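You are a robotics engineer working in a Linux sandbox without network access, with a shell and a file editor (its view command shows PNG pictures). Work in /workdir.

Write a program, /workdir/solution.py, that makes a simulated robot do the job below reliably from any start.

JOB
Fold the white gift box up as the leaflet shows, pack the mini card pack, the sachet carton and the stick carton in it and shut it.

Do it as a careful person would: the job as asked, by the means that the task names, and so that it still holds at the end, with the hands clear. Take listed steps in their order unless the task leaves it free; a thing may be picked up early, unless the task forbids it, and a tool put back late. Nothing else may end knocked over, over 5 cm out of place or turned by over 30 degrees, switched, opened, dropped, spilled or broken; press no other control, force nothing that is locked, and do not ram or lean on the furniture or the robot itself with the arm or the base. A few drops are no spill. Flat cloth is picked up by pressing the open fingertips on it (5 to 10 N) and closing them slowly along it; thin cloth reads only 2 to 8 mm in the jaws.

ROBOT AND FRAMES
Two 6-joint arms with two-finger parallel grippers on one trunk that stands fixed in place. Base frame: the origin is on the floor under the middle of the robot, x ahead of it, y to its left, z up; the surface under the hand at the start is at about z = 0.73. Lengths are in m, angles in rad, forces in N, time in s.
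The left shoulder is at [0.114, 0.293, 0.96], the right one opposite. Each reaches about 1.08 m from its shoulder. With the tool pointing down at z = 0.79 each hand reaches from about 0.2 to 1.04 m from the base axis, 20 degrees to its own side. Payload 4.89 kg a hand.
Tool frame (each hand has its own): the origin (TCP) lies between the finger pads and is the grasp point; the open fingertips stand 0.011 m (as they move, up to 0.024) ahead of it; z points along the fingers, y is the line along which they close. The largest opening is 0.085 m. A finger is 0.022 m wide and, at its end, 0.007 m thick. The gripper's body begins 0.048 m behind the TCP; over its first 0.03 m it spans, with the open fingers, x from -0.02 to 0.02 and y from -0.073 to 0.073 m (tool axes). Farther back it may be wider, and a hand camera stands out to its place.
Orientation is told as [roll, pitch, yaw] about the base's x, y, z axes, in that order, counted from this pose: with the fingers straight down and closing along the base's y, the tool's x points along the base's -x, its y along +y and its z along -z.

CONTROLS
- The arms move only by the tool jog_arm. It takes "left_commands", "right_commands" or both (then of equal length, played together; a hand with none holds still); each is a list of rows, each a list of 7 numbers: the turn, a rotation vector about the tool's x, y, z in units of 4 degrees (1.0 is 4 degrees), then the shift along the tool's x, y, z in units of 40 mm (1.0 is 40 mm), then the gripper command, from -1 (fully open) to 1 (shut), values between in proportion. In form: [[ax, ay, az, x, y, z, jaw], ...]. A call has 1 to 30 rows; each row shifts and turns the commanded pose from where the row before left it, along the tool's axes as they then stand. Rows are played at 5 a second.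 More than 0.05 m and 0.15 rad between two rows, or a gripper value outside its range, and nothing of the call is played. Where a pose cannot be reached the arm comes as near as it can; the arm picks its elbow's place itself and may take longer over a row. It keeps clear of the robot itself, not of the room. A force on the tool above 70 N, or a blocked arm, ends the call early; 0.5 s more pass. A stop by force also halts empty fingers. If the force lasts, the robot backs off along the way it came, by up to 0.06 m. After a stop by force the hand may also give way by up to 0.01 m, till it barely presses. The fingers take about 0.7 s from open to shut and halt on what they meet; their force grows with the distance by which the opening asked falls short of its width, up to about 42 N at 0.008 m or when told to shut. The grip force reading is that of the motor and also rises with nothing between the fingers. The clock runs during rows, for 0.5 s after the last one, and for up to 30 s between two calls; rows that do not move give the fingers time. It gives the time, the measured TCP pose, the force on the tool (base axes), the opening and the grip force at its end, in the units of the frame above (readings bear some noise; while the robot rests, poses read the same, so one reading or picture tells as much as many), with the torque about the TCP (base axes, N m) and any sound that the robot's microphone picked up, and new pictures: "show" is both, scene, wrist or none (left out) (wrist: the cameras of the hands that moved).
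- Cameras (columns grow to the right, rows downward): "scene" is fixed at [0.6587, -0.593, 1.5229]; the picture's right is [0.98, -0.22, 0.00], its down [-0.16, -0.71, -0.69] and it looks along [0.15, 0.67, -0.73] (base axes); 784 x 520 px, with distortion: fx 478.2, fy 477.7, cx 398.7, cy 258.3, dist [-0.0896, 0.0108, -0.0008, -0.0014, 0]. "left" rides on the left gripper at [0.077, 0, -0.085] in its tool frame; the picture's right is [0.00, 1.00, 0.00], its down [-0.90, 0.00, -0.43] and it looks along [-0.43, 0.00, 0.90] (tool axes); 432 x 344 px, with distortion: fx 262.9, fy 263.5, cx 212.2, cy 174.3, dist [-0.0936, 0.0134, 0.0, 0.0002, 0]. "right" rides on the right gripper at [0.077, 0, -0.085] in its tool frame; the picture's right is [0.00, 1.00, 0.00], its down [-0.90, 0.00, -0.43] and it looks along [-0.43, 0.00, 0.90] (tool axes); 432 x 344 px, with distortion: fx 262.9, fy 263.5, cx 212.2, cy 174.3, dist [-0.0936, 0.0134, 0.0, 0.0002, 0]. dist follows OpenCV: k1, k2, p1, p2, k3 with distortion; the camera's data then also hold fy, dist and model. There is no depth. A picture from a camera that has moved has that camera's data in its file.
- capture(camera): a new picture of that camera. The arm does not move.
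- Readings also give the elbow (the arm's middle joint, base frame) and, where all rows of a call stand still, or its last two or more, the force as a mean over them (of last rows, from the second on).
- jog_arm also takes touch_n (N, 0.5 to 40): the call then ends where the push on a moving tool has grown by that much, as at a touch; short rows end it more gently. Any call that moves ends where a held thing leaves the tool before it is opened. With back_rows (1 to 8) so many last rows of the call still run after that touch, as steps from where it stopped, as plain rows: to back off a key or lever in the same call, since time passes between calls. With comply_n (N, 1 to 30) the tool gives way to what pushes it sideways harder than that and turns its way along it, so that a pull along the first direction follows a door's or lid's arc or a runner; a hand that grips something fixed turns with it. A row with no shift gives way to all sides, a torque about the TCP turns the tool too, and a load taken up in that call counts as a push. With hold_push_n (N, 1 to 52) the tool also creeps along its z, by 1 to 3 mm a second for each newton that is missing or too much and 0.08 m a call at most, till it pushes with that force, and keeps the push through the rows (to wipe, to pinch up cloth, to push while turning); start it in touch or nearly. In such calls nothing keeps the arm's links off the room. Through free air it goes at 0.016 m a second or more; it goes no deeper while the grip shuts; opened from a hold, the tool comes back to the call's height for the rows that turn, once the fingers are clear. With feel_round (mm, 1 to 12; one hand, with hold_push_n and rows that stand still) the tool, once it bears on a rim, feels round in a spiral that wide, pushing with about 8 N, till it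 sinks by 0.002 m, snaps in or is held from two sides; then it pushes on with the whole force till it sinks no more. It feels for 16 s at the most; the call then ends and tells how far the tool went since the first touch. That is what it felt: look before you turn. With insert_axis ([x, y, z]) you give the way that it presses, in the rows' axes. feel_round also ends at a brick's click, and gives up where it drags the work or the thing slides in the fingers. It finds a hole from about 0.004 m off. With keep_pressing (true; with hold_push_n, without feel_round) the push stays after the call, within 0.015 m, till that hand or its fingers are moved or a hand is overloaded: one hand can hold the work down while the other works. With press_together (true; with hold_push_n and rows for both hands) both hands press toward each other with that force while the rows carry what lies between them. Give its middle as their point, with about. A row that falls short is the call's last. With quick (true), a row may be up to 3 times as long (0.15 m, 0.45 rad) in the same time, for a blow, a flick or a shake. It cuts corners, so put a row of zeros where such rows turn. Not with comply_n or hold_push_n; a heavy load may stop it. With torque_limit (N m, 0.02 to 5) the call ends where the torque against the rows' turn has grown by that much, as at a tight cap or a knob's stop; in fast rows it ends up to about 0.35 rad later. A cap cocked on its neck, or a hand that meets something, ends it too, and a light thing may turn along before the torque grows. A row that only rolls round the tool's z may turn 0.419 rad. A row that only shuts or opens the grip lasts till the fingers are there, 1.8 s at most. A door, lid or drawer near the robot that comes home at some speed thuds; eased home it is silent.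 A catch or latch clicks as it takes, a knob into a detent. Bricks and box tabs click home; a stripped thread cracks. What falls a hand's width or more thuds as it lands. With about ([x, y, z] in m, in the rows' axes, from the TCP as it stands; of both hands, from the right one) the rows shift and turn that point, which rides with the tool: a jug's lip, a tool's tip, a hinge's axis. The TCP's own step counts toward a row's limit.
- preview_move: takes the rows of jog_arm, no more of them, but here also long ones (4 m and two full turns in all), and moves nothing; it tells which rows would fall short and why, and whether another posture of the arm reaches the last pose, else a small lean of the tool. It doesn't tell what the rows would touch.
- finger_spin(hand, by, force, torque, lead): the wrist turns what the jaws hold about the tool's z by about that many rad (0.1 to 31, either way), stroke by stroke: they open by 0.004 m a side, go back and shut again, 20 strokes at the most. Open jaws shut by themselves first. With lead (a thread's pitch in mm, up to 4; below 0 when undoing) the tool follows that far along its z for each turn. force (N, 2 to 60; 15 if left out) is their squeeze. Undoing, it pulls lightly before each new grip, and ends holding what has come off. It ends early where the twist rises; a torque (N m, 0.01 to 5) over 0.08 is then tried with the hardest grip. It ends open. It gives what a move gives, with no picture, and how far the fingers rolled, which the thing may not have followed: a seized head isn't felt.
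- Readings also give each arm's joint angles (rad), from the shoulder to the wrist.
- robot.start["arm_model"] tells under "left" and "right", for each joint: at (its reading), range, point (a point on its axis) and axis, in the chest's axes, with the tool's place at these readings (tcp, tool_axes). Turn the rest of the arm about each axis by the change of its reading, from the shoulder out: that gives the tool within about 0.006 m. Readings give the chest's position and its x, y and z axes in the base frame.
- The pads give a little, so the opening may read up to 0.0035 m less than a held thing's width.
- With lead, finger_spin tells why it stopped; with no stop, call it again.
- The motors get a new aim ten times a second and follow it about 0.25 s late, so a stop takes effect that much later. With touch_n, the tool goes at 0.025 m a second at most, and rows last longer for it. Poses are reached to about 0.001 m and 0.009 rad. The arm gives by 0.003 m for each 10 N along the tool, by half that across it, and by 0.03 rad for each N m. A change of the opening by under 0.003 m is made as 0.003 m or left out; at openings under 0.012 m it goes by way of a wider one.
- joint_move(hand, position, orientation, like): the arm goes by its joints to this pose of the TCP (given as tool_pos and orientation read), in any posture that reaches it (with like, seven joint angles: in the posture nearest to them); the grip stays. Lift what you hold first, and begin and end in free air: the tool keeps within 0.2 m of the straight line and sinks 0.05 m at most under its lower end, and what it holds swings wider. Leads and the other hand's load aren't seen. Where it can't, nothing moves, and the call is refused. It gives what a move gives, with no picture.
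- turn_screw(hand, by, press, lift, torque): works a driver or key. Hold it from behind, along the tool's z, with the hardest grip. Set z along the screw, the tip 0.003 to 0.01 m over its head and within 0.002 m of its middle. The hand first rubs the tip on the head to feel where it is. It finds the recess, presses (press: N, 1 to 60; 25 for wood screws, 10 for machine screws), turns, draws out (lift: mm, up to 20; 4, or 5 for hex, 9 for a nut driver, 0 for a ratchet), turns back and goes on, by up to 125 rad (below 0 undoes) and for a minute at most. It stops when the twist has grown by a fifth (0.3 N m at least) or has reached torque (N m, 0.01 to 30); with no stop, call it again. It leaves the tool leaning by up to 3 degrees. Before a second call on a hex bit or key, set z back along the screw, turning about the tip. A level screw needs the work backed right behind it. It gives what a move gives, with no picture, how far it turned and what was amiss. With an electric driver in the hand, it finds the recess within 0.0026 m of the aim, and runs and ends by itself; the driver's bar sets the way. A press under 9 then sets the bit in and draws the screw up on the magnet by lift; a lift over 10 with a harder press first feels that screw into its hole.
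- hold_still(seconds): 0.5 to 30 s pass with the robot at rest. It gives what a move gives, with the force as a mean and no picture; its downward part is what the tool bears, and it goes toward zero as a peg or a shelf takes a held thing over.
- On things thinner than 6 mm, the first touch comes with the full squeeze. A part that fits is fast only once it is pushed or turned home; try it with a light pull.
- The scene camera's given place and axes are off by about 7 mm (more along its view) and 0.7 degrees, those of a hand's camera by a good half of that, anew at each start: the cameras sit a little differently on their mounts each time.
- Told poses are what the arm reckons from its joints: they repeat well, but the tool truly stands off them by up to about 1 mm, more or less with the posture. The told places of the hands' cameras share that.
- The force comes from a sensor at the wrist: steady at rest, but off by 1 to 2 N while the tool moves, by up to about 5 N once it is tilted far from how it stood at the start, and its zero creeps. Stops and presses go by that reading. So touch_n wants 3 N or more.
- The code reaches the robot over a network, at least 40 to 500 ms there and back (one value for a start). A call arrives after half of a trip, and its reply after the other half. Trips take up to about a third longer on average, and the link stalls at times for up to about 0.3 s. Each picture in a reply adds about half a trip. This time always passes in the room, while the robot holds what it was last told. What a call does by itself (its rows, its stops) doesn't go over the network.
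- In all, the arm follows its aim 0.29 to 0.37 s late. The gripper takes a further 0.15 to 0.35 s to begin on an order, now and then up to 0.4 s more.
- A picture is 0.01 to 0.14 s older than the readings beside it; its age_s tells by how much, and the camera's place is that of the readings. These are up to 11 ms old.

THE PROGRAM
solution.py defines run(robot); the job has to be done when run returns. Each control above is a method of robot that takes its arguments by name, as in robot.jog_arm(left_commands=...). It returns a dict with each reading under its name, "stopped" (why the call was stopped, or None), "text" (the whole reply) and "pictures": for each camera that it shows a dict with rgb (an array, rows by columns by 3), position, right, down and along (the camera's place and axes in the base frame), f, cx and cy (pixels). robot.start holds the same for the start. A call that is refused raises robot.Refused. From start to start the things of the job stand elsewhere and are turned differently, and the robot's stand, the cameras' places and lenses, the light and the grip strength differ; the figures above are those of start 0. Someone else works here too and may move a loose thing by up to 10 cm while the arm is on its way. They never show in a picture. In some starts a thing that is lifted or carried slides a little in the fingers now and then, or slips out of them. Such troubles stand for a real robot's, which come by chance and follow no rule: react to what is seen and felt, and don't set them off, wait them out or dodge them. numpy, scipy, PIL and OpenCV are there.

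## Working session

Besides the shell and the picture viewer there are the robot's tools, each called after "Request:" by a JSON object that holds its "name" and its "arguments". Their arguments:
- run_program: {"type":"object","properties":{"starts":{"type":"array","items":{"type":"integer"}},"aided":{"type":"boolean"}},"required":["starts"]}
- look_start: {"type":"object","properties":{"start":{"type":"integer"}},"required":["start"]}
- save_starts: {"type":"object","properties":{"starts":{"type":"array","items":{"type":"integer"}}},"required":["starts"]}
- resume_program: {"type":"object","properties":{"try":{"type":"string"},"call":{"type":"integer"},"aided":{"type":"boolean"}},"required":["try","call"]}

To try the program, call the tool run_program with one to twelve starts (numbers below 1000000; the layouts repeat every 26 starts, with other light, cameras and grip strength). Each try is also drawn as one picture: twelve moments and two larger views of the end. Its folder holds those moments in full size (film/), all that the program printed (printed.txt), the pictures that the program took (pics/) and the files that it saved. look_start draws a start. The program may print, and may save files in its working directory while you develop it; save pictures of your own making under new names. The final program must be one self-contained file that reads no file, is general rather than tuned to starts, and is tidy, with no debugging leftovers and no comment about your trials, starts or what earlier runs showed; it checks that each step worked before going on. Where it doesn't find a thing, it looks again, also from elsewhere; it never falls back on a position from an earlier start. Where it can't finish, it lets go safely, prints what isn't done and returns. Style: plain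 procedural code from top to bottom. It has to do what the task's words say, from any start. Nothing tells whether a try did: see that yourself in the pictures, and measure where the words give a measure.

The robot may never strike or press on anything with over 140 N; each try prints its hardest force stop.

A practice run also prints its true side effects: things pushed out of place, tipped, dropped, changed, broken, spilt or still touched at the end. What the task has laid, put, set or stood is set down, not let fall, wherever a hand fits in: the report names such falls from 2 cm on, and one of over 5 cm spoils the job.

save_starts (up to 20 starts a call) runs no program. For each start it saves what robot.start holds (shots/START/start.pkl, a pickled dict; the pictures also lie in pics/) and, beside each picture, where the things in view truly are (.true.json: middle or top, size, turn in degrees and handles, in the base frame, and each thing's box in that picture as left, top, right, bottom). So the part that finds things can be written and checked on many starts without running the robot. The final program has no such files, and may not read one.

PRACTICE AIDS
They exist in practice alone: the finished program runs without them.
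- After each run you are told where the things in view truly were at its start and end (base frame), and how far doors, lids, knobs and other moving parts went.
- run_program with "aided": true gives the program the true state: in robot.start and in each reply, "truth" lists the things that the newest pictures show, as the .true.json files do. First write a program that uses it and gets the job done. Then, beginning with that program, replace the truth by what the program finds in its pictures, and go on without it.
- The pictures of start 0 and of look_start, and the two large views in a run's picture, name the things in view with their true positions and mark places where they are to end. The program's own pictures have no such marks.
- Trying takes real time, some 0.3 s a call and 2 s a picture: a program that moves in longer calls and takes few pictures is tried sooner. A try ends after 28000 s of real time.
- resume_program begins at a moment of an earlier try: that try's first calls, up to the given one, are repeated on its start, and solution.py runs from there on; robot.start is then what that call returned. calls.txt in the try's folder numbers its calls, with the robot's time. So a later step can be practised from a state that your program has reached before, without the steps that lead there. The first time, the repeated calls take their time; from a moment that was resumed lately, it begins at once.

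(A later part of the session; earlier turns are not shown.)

Request:
{"name": "run_program", "arguments": {"starts": [27,28,29,31,32,34,35,40], "aided": true}}

```text
start 27: the program ran to its end; ended at 408 s after 132 calls; force stops 0; side effects: gift box is still touched; picture: runs/047_start27/film.png
truly, at the start (base frame, m): white gift box middle [0.554, -0.578, 0.731], turned 133.0 degrees; mini card pack middle [0.801, -0.339, 0.742], turned 2.0 degrees; white gift box inside top [0.553, -0.579, 0.733], turned 133.0 degrees; sachet carton middle [0.798, -0.259, 0.742], turned 1.0 degrees; stick carton middle [0.803, -0.406, 0.742], turned 3.0 degrees; white gift box right back ear middle [0.386, -0.556, 0.731], turned to 0.0 degrees (shut 90.0, open 0.0); white gift box right side middle [0.464, -0.483, 0.731], turned to 0.0 degrees (shut 90.0, open 0.0); white gift box right lid wing middle [0.312, -0.641, 0.731], turned to 0.0 degrees (shut 90.0, open 0.0); white gift box back wall middle [0.473, -0.654, 0.731], turned to -0.0 degrees (shut 90.0, open 0.0); white gift box lid middle [0.397, -0.726, 0.731], turned to 0.0 degrees (shut 90.0, open 0.0); white gift box right front ear middle [0.543, -0.409, 0.731], turned to -0.0 degrees (shut 90.0, open 0.0); white gift box lid flap middle [0.323, -0.795, 0.731], turned to 0.0 degrees (shut 90.0, open 0.0); white gift box front wall middle [0.635, -0.502, 0.731], turned to -0.0 degrees (shut 90.0, open 0.0); white gift box left back ear middle [0.565, -0.746, 0.731], turned to 0.0 degrees (shut 90.0, open 0.0); white gift box wall top middle [0.658, -0.479, 0.731], turned to -0.0 degrees (shut 90.0, open 0.0); white gift box left lid wing middle [0.476, -0.815, 0.731], turned to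 0.0 degrees (shut 90.0, open 0.0)
truly, at the end (base frame, m): white gift box middle [0.527, -0.436, 0.731], turned 151.0 degrees; mini card pack middle [0.801, -0.339, 0.742], turned 2.0 degrees; white gift box inside top [0.526, -0.437, 0.733], turned 151.0 degrees; sachet carton middle [0.798, -0.259, 0.742], turned 1.0 degrees; stick carton middle [0.803, -0.406, 0.742], turned 3.0 degrees; white gift box left back ear middle [0.554, -0.54, 0.762], turned to 89.4 degrees (shut 90.0, open 0.0); white gift box back wall middle [0.474, -0.533, 0.731], turned to 0.0 degrees (shut 90.0, open 0.0); white gift box left side middle [0.617, -0.485, 0.761], turned to 87.0 degrees (shut 90.0, open 0.0); white gift box right back ear middle [0.425, -0.469, 0.762], turned to 91.2 degrees (shut 90.0, open 0.0); white gift box left front ear middle [0.629, -0.402, 0.762], turned to 88.6 degrees (shut 90.0, open 0.0); white gift box right side middle [0.437, -0.386, 0.761], turned to 87.0 degrees (shut 90.0, open 0.0); white gift box front wall middle [0.575, -0.347, 0.753], turned to 48.3 degrees (shut 90.0, open 0.0); white gift box inner wall middle [0.595, -0.31, 0.802], turned to 1.1 degrees (shut 90.0, open 0.0); white gift box right front ear middle [0.5, -0.332, 0.762], turned to 90.9 degrees (shut 90.0, open 0.0); white gift box wall top middle [0.586, -0.328, 0.778], turned to 1.3 degrees (shut 90.0, open 0.0); white gift box lid middle [0.423, -0.626, 0.732], turned to -0.0 degrees (shut 90.0, open 0.0)
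truly, parts that move: white gift box right back ear turns from 90 (shut) to 0 (open) degrees: 0 at the start, -28.9 to 157.2 on the way, 91.2 at the end; white gift box right side turns from 90 (shut) to 0 (open) degrees: 0 at the start, 0 to 147.3 on the way, 87 at the end; white gift box right lid wing turns from 90 (shut) to 0 (open) degrees: 0 at the start, 0 to 0.1 on the way, 0.1 at the end; white gift box back wall turns from 90 (shut) to 0 (open) degrees: -0 at the start, -0.3 to 0.1 on the way, 0 at the end; white gift box lid turns from 90 (shut) to 0 (open) degrees: 0 at the start, -0.1 to 0.2 on the way, -0 at the end; white gift box right front ear turns from 90 (shut) to 0 (open) degrees: -0 at the start, -29 to 155.2 on the way, 90.9 at the end; white gift box lid flap turns from 90 (shut) to 0 (open) degrees: 0 at the start, 0 to 0 on the way, 0 at the end; white gift box front wall turns from 90 (shut) to 0 (open) degrees: -0 at the start, -0 to 90.4 on the way, 48.3 at the end

start 28: the program ran to its end; ended at 1065 s after 340 calls; force stops 0; side effects: none; picture: runs/047_start28/film.png
truly, at the start (base frame, m): white gift box middle [0.661, -0.377, 0.731], turned 136.0 degrees; mini card pack middle [0.944, -0.113, 0.742], turned 99.0 degrees; white gift box inside top [0.66, -0.378, 0.733], turned 136.0 degrees; sachet carton middle [0.865, -0.126, 0.742], turned 98.0 degrees; stick carton middle [1.01, -0.102, 0.742], turned 100.0 degrees; white gift box back wall middle [0.585, -0.457, 0.731], turned to -0.0 degrees (shut 90.0, open 0.0); white gift box right back ear middle [0.493, -0.364, 0.731], turned to 0.0 degrees (shut 90.0, open 0.0); white gift box lid middle [0.512, -0.533, 0.731], turned to 0.0 degrees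 (shut 90.0, open 0.0); white gift box right side middle [0.567, -0.286, 0.731], turned to 0.0 degrees (shut 90.0, open 0.0); white gift box right lid wing middle [0.423, -0.453, 0.731], turned to 0.0 degrees (shut 90.0, open 0.0); white gift box left back ear middle [0.681, -0.545, 0.731], turned to 0.0 degrees (shut 90.0, open 0.0); white gift box left side middle [0.756, -0.467, 0.731], turned to 0.0 degrees (shut 90.0, open 0.0); white gift box left lid wing middle [0.596, -0.618, 0.731], turned to 0.0 degrees (shut 90.0, open 0.0); white gift box front wall middle [0.738, -0.297, 0.731], turned to -0.0 degrees (shut 90.0, open 0.0); white gift box lid flap middle [0.442, -0.606, 0.731], turned to 0.0 degrees (shut 90.0, open 0.0); white gift box right front ear middle [0.641, -0.209, 0.731], turned to -0.0 degrees (shut 90.0, open 0.0)
truly, at the end (base frame, m): white gift box middle [0.676, -0.298, 0.731], turned 135.0 degrees; mini card pack middle [0.71, -0.326, 0.741], turned -45.0 degrees; white gift box inside top [0.675, -0.299, 0.733], turned 135.0 degrees; sachet carton middle [0.648, -0.264, 0.741], turned -45.0 degrees; stick carton middle [0.637, -0.336, 0.741], turned -45.0 degrees; white gift box lid middle [0.671, -0.303, 0.788], turned to 92.8 degrees (shut 90.0, open 0.0); white gift box wall top middle [0.731, -0.242, 0.789], turned to 91.8 degrees (shut 90.0, open 0.0); white gift box left lid wing middle [0.74, -0.368, 0.766], turned to 96.0 degrees (shut 90.0, open 0.0); white gift box left side middle [0.748, -0.37, 0.761], turned to 89.7 degrees (shut 90.0, open 0.0); white gift box lid flap middle [0.725, -0.248, 0.763], turned to 87.0 degrees (shut 90.0, open 0.0); white gift box left front ear middle [0.782, -0.293, 0.761], turned to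 89.6 degrees (shut 90.0, open 0.0); white gift box inner wall middle [0.728, -0.245, 0.761], turned to 87.4 degrees (shut 90.0, open 0.0); white gift box back wall middle [0.618, -0.357, 0.761], turned to 88.0 degrees (shut 90.0, open 0.0); white gift box front wall middle [0.734, -0.24, 0.761], turned to 89.5 degrees (shut 90.0, open 0.0); white gift box right lid wing middle [0.606, -0.234, 0.766], turned to 95.6 degrees (shut 90.0, open 0.0); white gift box right front ear middle [0.68, -0.192, 0.761], turned to 89.6 degrees (shut 90.0, open 0.0)
truly, parts that move: white gift box back wall turns from 90 (shut) to 0 (open) degrees: -0 at the start, -0.3 to 90.5 on the way, 88 at the end; white gift box right back ear turns from 90 (shut) to 0 (open) degrees: 0 at the start, -35.1 to 160.6 on the way, 91.1 at the end; white gift box lid turns from 90 (shut) to 0 (open) degrees: 0 at the start, -0.6 to 92.8 on the way, 92.8 at the end; white gift box right side turns from 90 (shut) to 0 (open) degrees: 0 at the start, 0 to 148.7 on the way, 89.6 at the end; white gift box right lid wing turns from 90 (shut) to 0 (open) degrees: 0 at the start, 0 to 161.5 on the way, 95.6 at the end; white gift box left back ear turns from 90 (shut) to 0 (open) degrees: 0 at the start, -42.4 to 156.9 on the way, 91.1 at the end; white gift box left side turns from 90 (shut) to 0 (open) degrees: 0 at the start, 0 to 150.5 on the way, 89.7 at the end; white gift box left lid wing turns from 90 (shut) to 0 (open) degrees: 0 at the start, 0 to 162.3 on the way, 96 at the end

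start 29: the program ran to its end; ended at 859 s after 296 calls; force stops 0; side effects: none; picture: runs/047_start29/film.png
truly, at the start (base frame, m): white gift box middle [0.695, -0.421, 0.731], turned 134.0 degrees; mini card pack middle [0.89, -0.117, 0.742], turned 130.0 degrees; white gift box inside top [0.694, -0.422, 0.733], turned 134.0 degrees; sachet carton middle [0.829, -0.168, 0.742], turned 129.0 degrees; stick carton middle [0.941, -0.074, 0.742], turned 131.0 degrees; white gift box back wall middle [0.615, -0.497, 0.731], turned to -0.0 degrees (shut 90.0, open 0.0); white gift box lid middle [0.538, -0.57, 0.731], turned to 0.0 degrees (shut 90.0, open 0.0); white gift box right back ear middle [0.527, -0.4, 0.731], turned to 0.0 degrees (shut 90.0, open 0.0); white gift box left back ear middle [0.707, -0.59, 0.731], turned to 0.0 degrees (shut 90.0, open 0.0); white gift box right side middle [0.605, -0.326, 0.731], turned to 0.0 degrees (shut 90.0, open 0.0); white gift box right lid wing middle [0.453, -0.486, 0.731], turned to 0.0 degrees (shut 90.0, open 0.0); white gift box left side middle [0.785, -0.515, 0.731], turned to 0.0 degrees (shut 90.0, open 0.0); white gift box left lid wing middle [0.618, -0.659, 0.731], turned to 0.0 degrees (shut 90.0, open 0.0); white gift box front wall middle [0.775, -0.344, 0.731], turned to -0.0 degrees (shut 90.0, open 0.0); white gift box lid flap middle [0.465, -0.639, 0.731], turned to 0.0 degrees (shut 90.0, open 0.0); white gift box right front ear middle [0.683, -0.252, 0.731], turned to -0.0 degrees (shut 90.0, open 0.0)
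truly, at the end (base frame, m): white gift box middle [0.677, -0.299, 0.731], turned 135.0 degrees; mini card pack middle [0.71, -0.328, 0.741], turned 135.0 degrees; white gift box inside top [0.676, -0.3, 0.733], turned 135.0 degrees; sachet carton middle [0.649, -0.265, 0.741], turned 135.0 degrees; stick carton middle [0.638, -0.337, 0.741], turned 135.0 degrees; white gift box lid middle [0.672, -0.304, 0.787], turned to 93.7 degrees (shut 90.0, open 0.0); white gift box wall top middle [0.732, -0.243, 0.79], turned to 88.6 degrees (shut 90.0, open 0.0); white gift box left side middle [0.749, -0.37, 0.761], turned to 89.6 degrees (shut 90.0, open 0.0); white gift box left front ear middle [0.784, -0.294, 0.761], turned to 89.6 degrees (shut 90.0, open 0.0); white gift box lid flap middle [0.727, -0.249, 0.761], turned to 86.2 degrees (shut 90.0, open 0.0); white gift box inner wall middle [0.73, -0.246, 0.761], turned to 90.7 degrees (shut 90.0, open 0.0); white gift box back wall middle [0.619, -0.357, 0.761], turned to 88.0 degrees (shut 90.0, open 0.0); white gift box front wall middle [0.735, -0.241, 0.761], turned to 89.5 degrees (shut 90.0, open 0.0); white gift box right lid wing middle [0.607, -0.235, 0.765], turned to 97.3 degrees (shut 90.0, open 0.0); white gift box right front ear middle [0.681, -0.192, 0.761], turned to 89.6 degrees (shut 90.0, open 0.0); white gift box right side middle [0.605, -0.227, 0.761], turned to 89.6 degrees (shut 90.0, open 0.0)
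truly, parts that move: white gift box back wall turns from 90 (shut) to 0 (open) degrees: -0 at the start, -0.1 to 90.4 on the way, 88 at the end; white gift box lid turns from 90 (shut) to 0 (open) degrees: 0 at the start, -0.6 to 93.7 on the way, 93.7 at the end; white gift box right back ear turns from 90 (shut) to 0 (open) degrees: 0 at the start, -36.9 to 155.6 on the way, 89.9 at the end; white gift box left back ear turns from 90 (shut) to 0 (open) degrees: 0 at the start, -27.9 to 153.7 on the way, 89.5 at the end; white gift box right side turns from 90 (shut) to 0 (open) degrees: 0 at the start, 0 to 149.2 on the way, 89.6 at the end; white gift box right lid wing turns from 90 (shut) to 0 (open) degrees: 0 at the start, 0 to 164.7 on the way, 97.3 at the end; white gift box left side turns from 90 (shut) to 0 (open) degrees: 0 at the start, 0 to 147 on the way, 89.6 at the end; white gift box left lid wing turns from 90 (shut) to 0 (open) degrees: 0 at the start, 0 to 163.1 on the way, 96.4 at the end

start 31: the program ran to its end; ended at 463 s after 147 calls; force stops 0; side effects: none; picture: runs/047_start31/film.png
truly, at the start (base frame, m): white gift box middle [0.778, -0.005, 0.731], turned 180.0 degrees; mini card pack middle [0.794, 0.345, 0.742], turned -166.0 degrees; white gift box inside top [0.778, -0.006, 0.733], turned 180.0 degrees; sachet carton middle [0.814, 0.267, 0.742], turned -167.0 degrees; stick carton middle [0.777, 0.41, 0.742], turned -165.0 degrees; white gift box right back ear middle [0.647, -0.112, 0.731], turned to 0.0 degrees (shut 90.0, open 0.0); white gift box right side middle [0.647, -0.005, 0.731], turned to 0.0 degrees (shut 90.0, open 0.0); white gift box back wall middle [0.778, -0.115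, 0.731], turned to -0.0 degrees (shut 90.0, open 0.0); white gift box right lid wing middle [0.658, -0.224, 0.731], turned to 0.0 degrees (shut 90.0, open 0.0); white gift box right front ear middle [0.648, 0.103, 0.731], turned to -0.0 degrees (shut 90.0, open 0.0); white gift box lid middle [0.778, -0.221, 0.731], turned to 0.0 degrees (shut 90.0, open 0.0); white gift box front wall middle [0.778, 0.106, 0.731], turned to -0.0 degrees (shut 90.0, open 0.0); gift tray middle [0.797, 0.333, 0.736], turned -166.0 degrees; white gift box wall top middle [0.778, 0.139, 0.731], turned to -0.0 degrees (shut 90.0, open 0.0); white gift box left back ear middle [0.908, -0.112, 0.731], turned to 0.0 degrees (shut 90.0, open 0.0); white gift box left side middle [0.909, -0.005, 0.731], turned to 0.0 degrees (shut 90.0, open 0.0)
truly, at the end (base frame, m): white gift box middle [0.623, -0.129, 0.731], turned 166.0 degrees; mini card pack middle [0.794, 0.345, 0.742], turned -166.0 degrees; white gift box inside top [0.623, -0.131, 0.733], turned 166.0 degrees; sachet carton middle [0.814, 0.267, 0.742], turned -167.0 degrees; stick carton middle [0.777, 0.41, 0.742], turned -165.0 degrees; white gift box left side middle [0.723, -0.153, 0.761], turned to 87.2 degrees (shut 90.0, open 0.0); white gift box left back ear middle [0.677, -0.221, 0.762], turned to 92.5 degrees (shut 90.0, open 0.0); white gift box left front ear middle [0.713, -0.071, 0.762], turned to 92.0 degrees (shut 90.0, open 0.0); white gift box right front ear middle [0.571, -0.035, 0.761], turned to 89.0 degrees (shut 90.0, open 0.0); white gift box right back ear middle [0.534, -0.187, 0.761], turned to 92.2 degrees (shut 90.0, open 0.0); white gift box right side middle [0.524, -0.105, 0.761], turned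 to 88.3 degrees (shut 90.0, open 0.0); white gift box back wall middle [0.597, -0.237, 0.732], turned to 0.0 degrees (shut 90.0, open 0.0); white gift box front wall middle [0.649, -0.021, 0.732], turned to 0.0 degrees (shut 90.0, open 0.0); white gift box wall top middle [0.657, 0.01, 0.732], turned to 0.2 degrees (shut 90.0, open 0.0); white gift box inner wall middle [0.665, 0.041, 0.732], turned to -0.0 degrees (shut 90.0, open 0.0); white gift box lid middle [0.572, -0.339, 0.732], turned to -0.0 degrees (shut 90.0, open 0.0)
truly, parts that move: white gift box right back ear turns from 90 (shut) to 0 (open) degrees: 0 at the start, -39.3 to 158.4 on the way, 92.2 at the end; white gift box right side turns from 90 (shut) to 0 (open) degrees: 0 at the start, 0 to 149.8 on the way, 88.3 at the end; white gift box back wall turns from 90 (shut) to 0 (open) degrees: -0 at the start, -0 to 0.2 on the way, 0 at the end; white gift box right lid wing turns from 90 (shut) to 0 (open) degrees: 0 at the start, 0 to 0.2 on the way, 0.2 at the end; white gift box right front ear turns from 90 (shut) to 0 (open) degrees: -0 at the start, -39.4 to 153.3 on the way, 89 at the end; white gift box lid turns from 90 (shut) to 0 (open) degrees: 0 at the start, -0.2 to 0 on the way, -0 at the end; white gift box front wall turns from 90 (shut) to 0 (open) degrees: -0 at the start, -0 to 0.1 on the way, 0 at the end; white gift box wall top turns from 90 (shut) to 0 (open) degrees: -0 at the start, -0 to 0.2 on the way, 0.2 at the end

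start 32: the program ran to its end; ended at 771 s after 291 calls; force stops 0; side effects: none; picture: runs/047_start32/film.png
truly, at the start (base frame, m): white gift box middle [0.748, 0.012, 0.731], turned 178.0 degrees; mini card pack middle [0.887, 0.376, 0.742], turned 139.0 degrees; white gift box inside top [0.748, 0.01, 0.733], turned 178.0 degrees; sachet carton middle [0.835, 0.316, 0.742], turned 138.0 degrees; stick carton middle [0.931, 0.427, 0.742], turned 140.0 degrees; white gift box right back ear middle [0.614, -0.091, 0.731], turned to 0.0 degrees (shut 90.0, open 0.0); white gift box right lid wing middle [0.62, -0.203, 0.731], turned to 0.0 degrees (shut 90.0, open 0.0); white gift box right side middle [0.618, 0.017, 0.731], turned to 0.0 degrees (shut 90.0, open 0.0); white gift box back wall middle [0.744, -0.099, 0.731], turned to -0.0 degrees (shut 90.0, open 0.0); white gift box lid middle [0.74, -0.205, 0.731], turned to 0.0 degrees (shut 90.0, open 0.0); white gift box right front ear middle [0.622, 0.124, 0.731], turned to -0.0 degrees (shut 90.0, open 0.0); white gift box lid flap middle [0.736, -0.305, 0.731], turned to 0.0 degrees (shut 90.0, open 0.0); white gift box front wall middle [0.753, 0.122, 0.731], turned to -0.0 degrees (shut 90.0, open 0.0); white gift box left back ear middle [0.874, -0.101, 0.731], turned to 0.0 degrees (shut 90.0, open 0.0); white gift box left lid wing middle [0.859, -0.213, 0.731], turned to 0.0 degrees (shut 90.0, open 0.0); white gift box inner wall middle [0.756, 0.186, 0.731], turned to -0.0 degrees (shut 90.0, open 0.0)
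truly, at the end (base frame, m): white gift box middle [0.691, -0.006, 0.731], turned -180.0 degrees; mini card pack middle [0.736, -0.001, 0.741], turned -179.0 degrees; white gift box inside top [0.691, -0.008, 0.733], turned -180.0 degrees; sachet carton middle [0.649, -0.001, 0.741], turned -179.0 degrees; stick carton middle [0.691, -0.059, 0.741], turned -179.0 degrees; white gift box lid middle [0.691, -0.013, 0.789], turned to 92.3 degrees (shut 90.0, open 0.0); white gift box wall top middle [0.691, 0.072, 0.79], turned to 89.8 degrees (shut 90.0, open 0.0); white gift box left lid wing middle [0.786, -0.01, 0.767], turned to 95.1 degrees (shut 90.0, open 0.0); white gift box left side middle [0.793, -0.006, 0.761], turned to 89.4 degrees (shut 90.0, open 0.0); white gift box lid flap middle [0.691, 0.064, 0.765], turned to 87.6 degrees (shut 90.0, open 0.0); white gift box left back ear middle [0.764, -0.084, 0.761], turned to 89.5 degrees (shut 90.0, open 0.0); white gift box inner wall middle [0.691, 0.068, 0.761], turned to 89.5 degrees (shut 90.0, open 0.0); white gift box back wall middle [0.691, -0.089, 0.761], turned to 87.9 degrees (shut 90.0, open 0.0); white gift box front wall middle [0.691, 0.076, 0.761], turned to 89.5 degrees (shut 90.0, open 0.0); white gift box right lid wing middle [0.597, -0.01, 0.767], turned to 96.4 degrees (shut 90.0, open 0.0); white gift box right back ear middle [0.619, -0.085, 0.761], turned to 89.5 degrees (shut 90.0, open 0.0)
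truly, parts that move: white gift box right back ear turns from 90 (shut) to 0 (open) degrees: 0 at the start, -52.3 to 155.2 on the way, 89.5 at the end; white gift box right lid wing turns from 90 (shut) to 0 (open) degrees: 0 at the start, 0 to 163.5 on the way, 96.4 at the end; white gift box right side turns from 90 (shut) to 0 (open) degrees: 0 at the start, 0 to 153.2 on the way, 89.9 at the end; white gift box back wall turns from 90 (shut) to 0 (open) degrees: -0 at the start, -0.1 to 90.4 on the way, 87.9 at the end; white gift box lid turns from 90 (shut) to 0 (open) degrees: 0 at the start, -0.5 to 92.4 on the way, 92.3 at the end; white gift box right front ear turns from 90 (shut) to 0 (open) degrees: -0 at the start, -52.3 to 154.4 on the way, 89.6 at the end; white gift box lid flap turns from 90 (shut) to 0 (open) degrees: 0 at the start, 0 to 135.3 on the way, 87.6 at the end; white gift box front wall turns from 90 (shut) to 0 (open) degrees: -0 at the start, -0 to 90.5 on the way, 89.5 at the end

start 34: the program ran to its end; ended at 814 s after 294 calls; force stops 0; side effects: none; picture: runs/047_start34/film.png
truly, at the start (base frame, m): white gift box middle [0.782, 0.043, 0.731], turned -157.0 degrees; mini card pack middle [0.863, 0.374, 0.742], turned 106.0 degrees; white gift box inside top [0.783, 0.042, 0.733], turned -157.0 degrees; sachet carton middle [0.786, 0.352, 0.742], turned 105.0 degrees; stick carton middle [0.928, 0.391, 0.742], turned 107.0 degrees; white gift box right back ear middle [0.704, -0.107, 0.731], turned to 0.0 degrees (shut 90.0, open 0.0); white gift box right side middle [0.662, -0.007, 0.731], turned to 0.0 degrees (shut 90.0, open 0.0); white gift box right lid wing middle [0.758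, -0.205, 0.731], turned to 0.0 degrees (shut 90.0, open 0.0); white gift box right front ear middle [0.62, 0.092, 0.731], turned to -0.0 degrees (shut 90.0, open 0.0); white gift box back wall middle [0.826, -0.059, 0.731], turned to -0.0 degrees (shut 90.0, open 0.0); white gift box lid middle [0.867, -0.156, 0.731], turned to 0.0 degrees (shut 90.0, open 0.0)
truly, at the end (base frame, m): white gift box middle [0.741, -0.006, 0.731], turned -180.0 degrees; mini card pack middle [0.788, -0.001, 0.741], turned -179.0 degrees; white gift box inside top [0.741, -0.008, 0.733], turned -180.0 degrees; sachet carton middle [0.697, -0.002, 0.741], turned -178.0 degrees; stick carton middle [0.741, -0.06, 0.741], turned -180.0 degrees; white gift box lid middle [0.741, -0.014, 0.789], turned to 92.8 degrees (shut 90.0, open 0.0); white gift box wall top middle [0.74, 0.072, 0.79], turned to 90.3 degrees (shut 90.0, open 0.0); white gift box back wall middle [0.742, -0.089, 0.761], turned to 87.9 degrees (shut 90.0, open 0.0); white gift box left lid wing middle [0.836, -0.01, 0.766], turned to 95.4 degrees (shut 90.0, open 0.0); white gift box lid flap middle [0.74, 0.064, 0.763], turned to 87.1 degrees (shut 90.0, open 0.0); white gift box right lid wing middle [0.646, -0.011, 0.766], turned to 94.5 degrees (shut 90.0, open 0.0); white gift box left back ear middle [0.814, -0.084, 0.761], turned to 89.5 degrees (shut 90.0, open 0.0); white gift box right back ear middle [0.669, -0.086, 0.761], turned to 89.6 degrees (shut 90.0, open 0.0); white gift box inner wall middle [0.74, 0.068, 0.761], turned to 89.0 degrees (shut 90.0, open 0.0); white gift box left side middle [0.843, -0.006, 0.761], turned to 89.5 degrees (shut 90.0, open 0.0); white gift box front wall middle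 [0.74, 0.075, 0.761], turned to 89.5 degrees (shut 90.0, open 0.0)
truly, parts that move: white gift box right back ear turns from 90 (shut) to 0 (open) degrees: 0 at the start, -45.8 to 157.4 on the way, 89.6 at the end; white gift box right side turns from 90 (shut) to 0 (open) degrees: 0 at the start, 0 to 151.4 on the way, 89.6 at the end; white gift box right lid wing turns from 90 (shut) to 0 (open) degrees: 0 at the start, 0 to 160.4 on the way, 94.5 at the end; white gift box right front ear turns from 90 (shut) to 0 (open) degrees: -0 at the start, -45.9 to 156.7 on the way, 89.6 at the end; white gift box back wall turns from 90 (shut) to 0 (open) degrees: -0 at the start, -0.1 to 90.4 on the way, 87.9 at the end; white gift box lid turns from 90 (shut) to 0 (open) degrees: 0 at the start, -0.6 to 93 on the way, 92.8 at the end; white gift box lid flap turns from 90 (shut) to 0 (open) degrees: 0 at the start, 0 to 135 on the way, 87.1 at the end; white gift box left lid wing turns from 90 (shut) to 0 (open) degrees: 0 at the start, 0 to 161.9 on the way, 95.4 at the end

start 35: the program ran to its end; ended at 804 s after 324 calls; force stops 0; side effects: none; picture: runs/047_start35/film.png
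truly, at the start (base frame, m): white gift box middle [0.656, -0.39, 0.731], turned 139.0 degrees; mini card pack middle [0.929, -0.084, 0.742], turned 153.0 degrees; white gift box inside top [0.655, -0.392, 0.733], turned 139.0 degrees; sachet carton middle [0.893, -0.155, 0.742], turned 152.0 degrees; stick carton middle [0.96, -0.024, 0.742], turned 154.0 degrees; white gift box lid middle [0.513, -0.553, 0.731], turned to 0.0 degrees (shut 90.0, open 0.0); white gift box back wall middle [0.583, -0.474, 0.731], turned to -0.0 degrees (shut 90.0, open 0.0); white gift box left lid wing middle [0.601, -0.635, 0.731], turned to 0.0 degrees (shut 90.0, open 0.0); white gift box left back ear middle [0.683, -0.557, 0.731], turned to 0.0 degrees (shut 90.0, open 0.0); white gift box right lid wing middle [0.421, -0.477, 0.731], turned to 0.0 degrees (shut 90.0, open 0.0); white gift box right back ear middle [0.487, -0.386, 0.731], turned to 0.0 degrees (shut 90.0, open 0.0); white gift box lid flap middle [0.447, -0.629, 0.731], turned to 0.0 degrees (shut 90.0, open 0.0); white gift box left side middle [0.754, -0.476, 0.731], turned to 0.0 degrees (shut 90.0, open 0.0); white gift box right side middle [0.557, -0.305, 0.731], turned to 0.0 degrees (shut 90.0, open 0.0); white gift box front wall middle [0.729, -0.307, 0.731], turned to -0.0 degrees (shut 90.0, open 0.0); white gift box right front ear middle [0.628, -0.224, 0.731], turned to -0.0 degrees (shut 90.0, open 0.0)
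truly, at the end (base frame, m): mini card pack middle [0.712, -0.326, 0.741], turned 135.0 degrees; sachet carton middle [0.651, -0.266, 0.741], turned 135.0 degrees; stick carton middle [0.639, -0.336, 0.741], turned 136.0 degrees; white gift box lid middle [0.672, -0.304, 0.789], turned to 92.4 degrees (shut 90.0, open 0.0); white gift box wall top middle [0.732, -0.243, 0.789], turned to 93.5 degrees (shut 90.0, open 0.0); white gift box left side middle [0.749, -0.37, 0.761], turned to 89.6 degrees (shut 90.0, open 0.0); white gift box lid flap middle [0.726, -0.249, 0.764], turned to 87.4 degrees (shut 90.0, open 0.0); white gift box back wall middle [0.619, -0.358, 0.761], turned to 87.9 degrees (shut 90.0, open 0.0); white gift box inner wall middle [0.729, -0.245, 0.761], turned to 85.8 degrees (shut 90.0, open 0.0); white gift box front wall middle [0.734, -0.24, 0.761], turned to 89.5 degrees (shut 90.0, open 0.0); white gift box right lid wing middle [0.606, -0.235, 0.767], turned to 95.0 degrees (shut 90.0, open 0.0); white gift box right front ear middle [0.68, -0.192, 0.761], turned to 89.6 degrees (shut 90.0, open 0.0); white gift box right side middle [0.604, -0.228, 0.761], turned to 89.7 degrees (shut 90.0, open 0.0); gift tray middle [0.924, -0.094, 0.736], turned 153.0 degrees; box leaflet middle [0.938, -0.66, 0.863], turned -133.0 degrees
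truly, parts that move: white gift box lid turns from 90 (shut) to 0 (open) degrees: 0 at the start, -0.6 to 92.4 on the way, 92.4 at the end; white gift box back wall turns from 90 (shut) to 0 (open) degrees: -0 at the start, -0.5 to 90.4 on the way, 87.9 at the end; white gift box left lid wing turns from 90 (shut) to 0 (open) degrees: 0 at the start, 0 to 161.7 on the way, 95.2 at the end; white gift box left back ear turns from 90 (shut) to 0 (open) degrees: 0 at the start, -35.9 to 152.6 on the way, 89.5 at the end; white gift box right lid wing turns from 90 (shut) to 0 (open) degrees: 0 at the start, 0 to 161.2 on the way, 95 at the end; white gift box right back ear turns from 90 (shut) to 0 (open) degrees: 0 at the start, -49.6 to 157 on the way, 89.5 at the end; white gift box lid flap turns from 90 (shut) to 0 (open) degrees: 0 at the start, 0 to 131.1 on the way, 87.4 at the end; white gift box left side turns from 90 (shut) to 0 (open) degrees: 0 at the start, 0 to 148.9 on the way, 89.6 at the end

start 40: the program ran to its end; ended at 624 s after 211 calls; force stops 0; side effects: none; picture: runs/047_start40/film.png
truly, at the start (base frame, m): white gift box middle [0.734, 0.149, 0.731], turned -169.0 degrees; mini card pack middle [0.688, 0.512, 0.742], turned -163.0 degrees; white gift box inside top [0.735, 0.148, 0.733], turned -169.0 degrees; sachet carton middle [0.711, 0.435, 0.742], turned -164.0 degrees; stick carton middle [0.669, 0.576, 0.742], turned -162.0 degrees; gift tray middle [0.692, 0.5, 0.736], turned -163.0 degrees; white gift box right back ear middle [0.628, 0.018, 0.731], turned to 0.0 degrees (shut 90.0, open 0.0); white gift box right lid wing middle [0.66, -0.089, 0.731], turned to 0.0 degrees (shut 90.0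, open 0.0); white gift box right side middle [0.606, 0.124, 0.731], turned to 0.0 degrees (shut 90.0, open 0.0); white gift box inner wall middle [0.7, 0.321, 0.731], turned to -0.0 degrees (shut 90.0, open 0.0); white gift box back wall middle [0.756, 0.041, 0.731], turned to -0.0 degrees (shut 90.0, open 0.0); white gift box wall top middle [0.706, 0.29, 0.731], turned to -0.0 degrees (shut 90.0, open 0.0); white gift box lid middle [0.777, -0.063, 0.731], turned to 0.0 degrees (shut 90.0, open 0.0); white gift box right front ear middle [0.585, 0.229, 0.731], turned to -0.0 degrees (shut 90.0, open 0.0); white gift box front wall middle [0.713, 0.258, 0.731], turned to -0.0 degrees (shut 90.0, open 0.0); white gift box lid flap middle [0.797, -0.162, 0.731], turned to 0.0 degrees (shut 90.0, open 0.0)
truly, at the end (base frame, m): white gift box middle [0.691, -0.005, 0.731], turned -180.0 degrees; mini card pack middle [0.688, 0.512, 0.742], turned -163.0 degrees; white gift box inside top [0.691, -0.007, 0.733], turned -180.0 degrees; sachet carton middle [0.711, 0.435, 0.742], turned -164.0 degrees; stick carton middle [0.669, 0.576, 0.742], turned -162.0 degrees; gift tray middle [0.692, 0.5, 0.736], turned -163.0 degrees; white gift box lid flap middle [0.692, -0.282, 0.827], turned to 77.8 degrees (shut 90.0, open 0.0); white gift box right lid wing middle [0.597, -0.209, 0.799], turned to 95.6 degrees (shut 90.0, open 0.0); white gift box lid middle [0.692, -0.214, 0.777], turned to -0.6 degrees (shut 90.0, open 0.0)
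truly, parts that move: white gift box right back ear turns from 90 (shut) to 0 (open) degrees: 0 at the start, -43.8 to 156.6 on the way, 90.9 at the end; white gift box right lid wing turns from 90 (shut) to 0 (open) degrees: 0 at the start, 0 to 161.7 on the way, 95.6 at the end; white gift box right side turns from 90 (shut) to 0 (open) degrees: 0 at the start, 0 to 150.9 on the way, 89.1 at the end; white gift box inner wall turns from 90 (shut) to 0 (open) degrees: -0 at the start, -0 to 109.1 on the way, 93 at the end; white gift box back wall turns from 90 (shut) to 0 (open) degrees: -0 at the start, -0.1 to 57.7 on the way, 20.2 at the end; white gift box wall top turns from 90 (shut) to 0 (open) degrees: -0 at the start, -0 to 96.7 on the way, 86.2 at the end; white gift box lid turns from 90 (shut) to 0 (open) degrees: 0 at the start, -0.6 to 5.3 on the way, -0.6 at the end; white gift box right front ear turns from 90 (shut) to 0 (open) degrees: -0 at the start, -43.9 to 155.6 on the way, 89.6 at the end
```

```bash
cd /workdir; dev/last 8 'FAIL|PRINT|AMISS|DONE|MISS|heard|none' 200
```

```text
#### runs/047_start27
 MISS ['carry_out', 'lock_front', 'roll_front'] [30 -197 49] got [92 -198 55] 0 q [28 54 0 94 182 40 26]
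PRINT Trouble: the left hand did not reach its place
 AMISS ['front wall']
 MISS ['carry_out', 'lock_front', 'roll_front'] [30 -197 49] got [112 -205 56] 0 q [28 53 0 98 184 40 26]
PRINT Trouble: the left hand did not reach its place
 MISS ['fold_front', 'carry_out', 'clear_hands'] [250 -220 150] got [119 -204 85] 71 q [28 48 0 101 181 40 25]
FAIL Unfinished('the left hand did not reach its place') ['fold_front:998', 'carry_out:801', 'clear_hands:266', 'travel:1309', 'travel:213']
#### runs/047_start28
PRINT Trouble: an ear stuck
 AMISS ['far front ear', 'far back ear', 'near back ear']
 heard: click, click
DONE t1065 05:09:16
#### runs/047_start29
 heard: click, click
DONE t859 05:08:23
#### runs/047_start31
PRINT Trouble: an ear stuck
 AMISS ['far front ear', 'far back ear', 'near back ear']
PRINT Trouble: the fingers did not get under the card
 AMISS ['front wall']
PRINT Trouble: the fingers did not get under the card
 AMISS ['front wall']
PRINT Trouble: the fingers did not get under the card
 AMISS ['front wall']
FAIL Unfinished('not in place: front wall') ['fold_front:998', 'carry_out:807']
#### runs/047_start32
 heard: click, click
DONE t770 05:07:09
#### runs/047_start34
 heard: click, click
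DONE t814 05:07:31
#### runs/047_start35
 heard: click, click
PRINT Trouble: something is in the way of the sachet carton
PRINT Trouble: the mini card pack slipped out
DONE t804 05:07:34
#### runs/047_start40
 heard: click, click
 MISS ['spot_item', 'look', 'go_over'] [21 -581 170] got [21 -557 170] 1 q [-25 24 0 96 119 90 -58]
FAIL Unfinished('the left hand did not reach its place') ['pack:1116', 'pack_item:1094', 'spot_item:1022', 'look:606', 'go_over:224', 'travel:1309', 'travel:213']
```

```bash
cd /workdir; ls; ls dev; wc -l dev/p_*.py; cat dev/ALL; cat dev/mk
```

```text
bak
dev
pics
runs
shots
solution.py
start0
ALL
grip.py
harness.py
items.py
kin.py
last
lay.py
lib0.py
lib1.py
m1.png
m2.png
mk
mk2
mock.py
mont.py
p_fold.py
p_lid.py
p_move.py
p_pack.py
p_see.py
poses.py
t_all.py
t_col.py
t_edge.py
t_fit.py
t_item.py
t_items.py
t_lib.py
t_mask.py
t_see.py
tail
util.py
  286 dev/p_fold.py
  115 dev/p_lid.py
  266 dev/p_move.py
  119 dev/p_pack.py
  444 dev/p_see.py
 1230 total
survey,fold_sides,fold_ears,fold_front,fold_lid_panels,lift_lid,pack,shut_box
#!/usr/bin/env python
"dev/mk stage1,stage2 [run_no after_stage] [v=N]"
import sys,glob,pickle,os
os.chdir('/workdir')
a=[x for x in sys.argv[1:] if '=' not in x]; o=dict(x.split('=') for x in sys.argv[1:] if '=' in x)
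parts=[p for p in('move','see','fold','pack','lid') if os.path.exists(f'dev/p_{p}.py') and p not in o.get('skip','')]
s='\n'.join(open(f'dev/p_{p}.py').read() for p in parts); saved=None
if len(a)>1:
    d=glob.glob(f'runs/{int(a[1]):03d}_start'+o.get('s','*'))[0]; t,st=pickle.load(open(f'{d}/{a[2]}.pkl','rb')); saved=pickle.dumps(st)
    c=[l.split() for l in open(d+'/calls.txt')]; n=min(c,key=lambda l:(round(abs(float(l[1])-t),1),l[3]=='capture'))
    print('resume',os.path.basename(d),n)
s+=f"\nVERB={o.get('v',1)}\nSAVED={saved!r}\nSTAGES={a[0].split(',')!r}\n"+open('dev/harness.py').read()
if os.path.exists('dev/extra.py'): s+=open('dev/extra.py').read()
open('solution.py','w').write(s); compile(s,'s','exec')
```

```bash
cd /workdir; cat dev/p_move.py
```

```text
import re

import cv2
import numpy as np
from scipy.optimize import least_squares
from scipy.spatial.transform import Rotation

# Box frame, in mm: origin under the middle of the base, +x toward the side
# that faces the robot, +y toward the lid, +z up from the table.
SIDE_X, EAR_Y, WALL_Y, WALL = 101.5, 78.2, 81.5, 58.2
LID_Y, FLAP_Y, WING_X = 139.7, 292.6, 97.0
WING, FLAP, STRIP, INNER = 49.4, 49.4, 6.9, 54.6
HALF = 1.5
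TABLE_Z = 730.0
X, Y, Z = np.eye(3)
ARM_BASE = {"left": np.array([60.0, 420.0, 960.0]), "right": np.array([60.0, -420.0, 960.0])}

FORK = 70.0
SIDE_LIMITS, EAR_LIMITS = (82, 98), (83, 101)
EDGE_INSET = 60.0
GRASP_REACH = 922.0

# Length and width of each item, and where it goes in the box.
SIZES = {"mini card pack": (80.0, 52.0), "sachet carton": (85.0, 48.0), "stick carton": (75.0, 26.0)}
SLOTS = {"mini card pack": (-45.0, -4.0), "sachet carton": (43.0, -4.0), "stick carton": (0.0, 54.0)}
ITEM_HEIGHT, ITEM_TOP = 16.0, 19.5
# Colours as the logarithms of red and of blue over green, counted from the white card's.
TINTS = {"mini card pack": (0.15, -1.42), "sachet carton": (0.57, -0.83), "stick carton": (-0.87, -0.44),
         "tray": (-0.54, 0.02), "robot": (-0.27, 0.27), "purple": (0.5, 0.3)}

state = {}


class Unfinished(Exception):
    """A step cannot be completed."""


# ---------------------------------------------------------------- geometry

def turn(axis, degrees):
    return cv2.Rodrigues(np.asarray(axis, float) * np.radians(degrees))[0]


def heading(vector):
    return float(np.degrees(np.arctan2(vector[1], vector[0])))


def unit(degrees):
    return np.array([np.cos(np.radians(degrees)), np.sin(np.radians(degrees)), 0.0])


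def wrap(degrees, period=360.0):
    return (degrees + period / 2) % period - period / 2


def attitude(camera=0.0, toward=0.0, lean=0.0):
    """Tool axes: camera on the side `camera`, top leaning by `lean` to the side `toward`."""
    return turn(unit(toward + 90), lean) @ turn(Z, camera) @ np.diag([1.0, -1.0, -1.0])


def box_origin():
    return np.array([state["box"]["x"], state["box"]["y"], TABLE_Z])


def box_axes():
    return turn(Z, state["box"]["yaw"])


def set_box(origin, yaw):
    state["box"].update(x=origin[0], y=origin[1], yaw=yaw)


def to_world(point):
    return box_origin() + np.asarray(point, float) @ box_axes().T


def to_box(point):
    return (np.asarray(point, float) - box_origin()) @ box_axes()


def shoulder_side(hand):
    return heading(to_box(ARM_BASE[hand]))


def stretch(hand, point):
    """Level distance of a point from a shoulder."""
    return float(np.linalg.norm((point - ARM_BASE[hand])[:2]))


def tip_length(opening):
    """How far the fingertips stand ahead of the TCP."""
    return np.sqrt(57.5 ** 2 - (opening / 2 - 5.7) ** 2) - 33.0


def bulge(axes, direction):
    """How far the shut fingertips reach from their middle along a direction."""
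    return 11 * abs(axes[:, 0] @ direction) + 6.5 * abs(axes[:, 1] @ direction)


# ---------------------------------------------------------------- motion

def measured(hand):
    reply = state["reply"]
    axes = Rotation.from_euler("xyz", reply[hand + "_orientation"]).as_matrix() @ np.diag([-1.0, 1.0, -1.0])
    return 1000 * np.array(reply[hand + "_tool_pos"]), axes


def opening(hand):
    return 1000 * state["reply"][hand + "_grip_width"]


def fingertips(waypoint):
    place, axes, gap = waypoint
    return to_box(place + axes[:, 2] * tip_length(gap))


def tip(hand):
    return fingertips((*measured(hand), opening(hand)))


def force(hand):
    """Force on the tool in box axes, counted from its last rest in free air."""
    return (np.array(state["reply"][hand + "_force"]) - state[hand + "_zero"]) @ box_axes()


def settle(hand):
    """Take the present pose and force of a free hand as its reference."""
    state[hand] = measured(hand)
    state[hand + "_zero"] = np.array(state["reply"][hand + "_force"])


def at(point, axes, gap=0.0):
    """Waypoint with the middle of the fingertips at a point of the box frame."""
    axes = box_axes() @ axes
    return to_world(point) - axes[:, 2] * tip_length(gap), axes, gap


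def shifted(hand, shift, gap=None):
    place, axes = state[hand]
    return place + box_axes() @ np.asarray(shift, float), axes, state[hand + "_gap"] if gap is None else gap


def lean_and_twist(hand, place, axes):
    """Split tool axes into a lean and a twist that never crosses the wrist's end stop."""
    up = -axes[:, 2]
    lean = unit(heading(up) + 90) * np.arccos(np.clip(up[2], -1, 1))
    twist = heading(Rotation.from_rotvec(-lean).apply(axes[:, 0]))
    inward = ARM_BASE[hand] - place - 242 * up
    offset = np.degrees(np.arcsin(min(1.0, 134 / np.hypot(*inward[:2]))))
    middle = heading(inward) + (offset if hand == "left" else -offset)
    return np.append(lean, middle + wrap(twist - middle)), middle


def plan(hand, waypoints, step):
    """Rows of jog_arm through the waypoints, with the pose after each row."""
    place, axes = state[hand]
    rows, poses = [], []
    for goal, goal_axes, gap in waypoints:
        begin = place
        first, first_middle = lean_and_twist(hand, place, axes)
        last, last_middle = lean_and_twist(hand, goal, goal_axes)
        last[3] += wrap(last_middle - first_middle) - (last_middle - first_middle)
        if Rotation.from_matrix(axes.T @ goal_axes).magnitude() < 0.6:
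            last[3] = first[3] + wrap(last[3] - first[3])
        swing = np.linalg.norm(last[:3] - first[:3]) ** 2 + np.radians(last[3] - first[3]) ** 2
        count = max(1, int(np.ceil(max(np.linalg.norm(goal - begin) / step, np.sqrt(swing) / 0.125) - 1e-6)))
        for share in np.arange(1, count + 1) / count:
            mix = first + share * (last - first)
            new_axes = Rotation.from_rotvec(mix[:3]).as_matrix() @ attitude(mix[3])
            new_place = begin + share * (goal - begin)
            spin = Rotation.from_matrix(axes.T @ new_axes).as_rotvec(degrees=True)
            rows.append([*(spin / 4), *(axes.T @ (new_place - place) / 40), np.clip(1 - gap / 42.5, -1, 1)])
            place, axes = new_place, new_axes
            poses.append((place, axes, gap))
    return [[float(value) for value in row] for row in rows], poses


def move(hand, waypoints, step=45.0, rest=0, carrying=False, **options):
    """Play the waypoints; tells whether the move ran to its end."""
    rows, poses = plan(hand, waypoints, step)
    rows += [[0.0] * 6 + rows[-1][6:]] * rest
    state[hand + "_gap"] = waypoints[-1][2]
    for first in range(0, len(rows), 30):
        state["reply"] = state["robot"].jog_arm(**{hand + "_commands": rows[first:first + 30]}, **options)
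        why = state["reply"]["stopped"]
        if why:
            state[hand] = measured(hand)
            row = re.search(r"row (\d+)", why)
            if "left the tool" in why and not carrying:
                done = first + (int(row.group(1)) - 1 if row else 0)
                return move(hand, poses[min(done, len(poses) - 1):], step * 1.01, rest, **options)
            return False
    state[hand] = measured(hand) if "hold_push_n" in options else poses[-1][:2]
    return True


def wait(seconds):
    state["reply"] = state["robot"].hold_still(seconds=seconds)


def travel(hand, waypoints, step=45.0):
    """Move through free air and make sure that the hand got there."""
    for allowed in (2.5, 5.0):
        done = move(hand, waypoints, step, rest=1)
        settle(hand)
        waypoints = waypoints[-1:]
        place, axes = state[hand]
        askew = np.degrees(Rotation.from_matrix(axes.T @ waypoints[0][1]).magnitude())
        if not done:
            break
        if np.linalg.norm(place - waypoints[0][0]) < allowed and askew < allowed / 1.5:
            return
    raise Unfinished(f"the {hand} hand did not reach its place")


def rise(hand, height=130.0):
    """Waypoint straight above the present one."""
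    place, axes = state[hand]
    return shifted(hand, Z * max(0.0, height - to_box(place + 24 * axes[:, 2])[2]))


def go_over(hand, point, axes, gap=0.0, height=130.0):
    """Rise, cross over and come down to a point of the box frame."""
    travel(hand, [rise(hand, height), at((point[0], point[1], max(height, point[2])), axes, gap), at(point, axes, gap)])


def unpin(hand):
    """Lift a hand off the card and draw it back along its fingers."""
    move(hand, [shifted(hand, 12 * Z), shifted(hand, 12 * Z - 25 * state[hand][1][:, 2] @ box_axes())], step=12, rest=1)
    settle(hand)


def pin(hand, x, y, axes, push=22.0, height=2 * HALF):
    """Hold the card down with shut fingertips until the hand is moved again."""
    level = height + bulge(axes, Z)
    state["pinning"] = hand
    go_over(hand, (x, y, level + 5), axes)
    move(hand, [at((x, y, level - 8 - 25 * (1 + axes[2, 2])), axes)], step=5)
    move(hand, [shifted(hand, 0 * Z)], rest=3, hold_push_n=push, keep_pressing=True)
    note("pin", hand, None)
    set_box(to_world(0.85 * (tip(hand) - (x, y, 0))), state["box"]["yaw"])
    if force(hand)[2] < 0.5 * push or tip(hand)[2] > level + 5:
        raise Unfinished("the card could not be held down")


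def leaning_left(lean, toward=-45.0):
    """Axes for the left hand that lean to the near front, camera up and clear of the wrist's stop."""
    return attitude(min(toward + 180, shoulder_side("left") + 165), toward, lean)


def stow(hand):
    """Take a hand back in front of its own shoulder."""
    direction = state["table"][0] - 15
    home = ARM_BASE[hand] + 380 * unit(direction)
    if np.linalg.norm(measured(hand)[0] - home) > 10:
        travel(hand, [rise(hand), (home, attitude(direction + 180), state[hand + "_gap"])])


def clear_hands():
    """Lift both hands off the work, the holding one last, and take the left one aside."""
    for hand in sorted(ARM_BASE, key=lambda name: name == state.get("pinning")):
        if tip(hand)[2] > 125:
            continue
        unpin(hand)
        aside = [at((250, -220, 150), attitude(shoulder_side(hand)))] if hand == "left" else []
        travel(hand, [rise(hand, 150), *aside])
```

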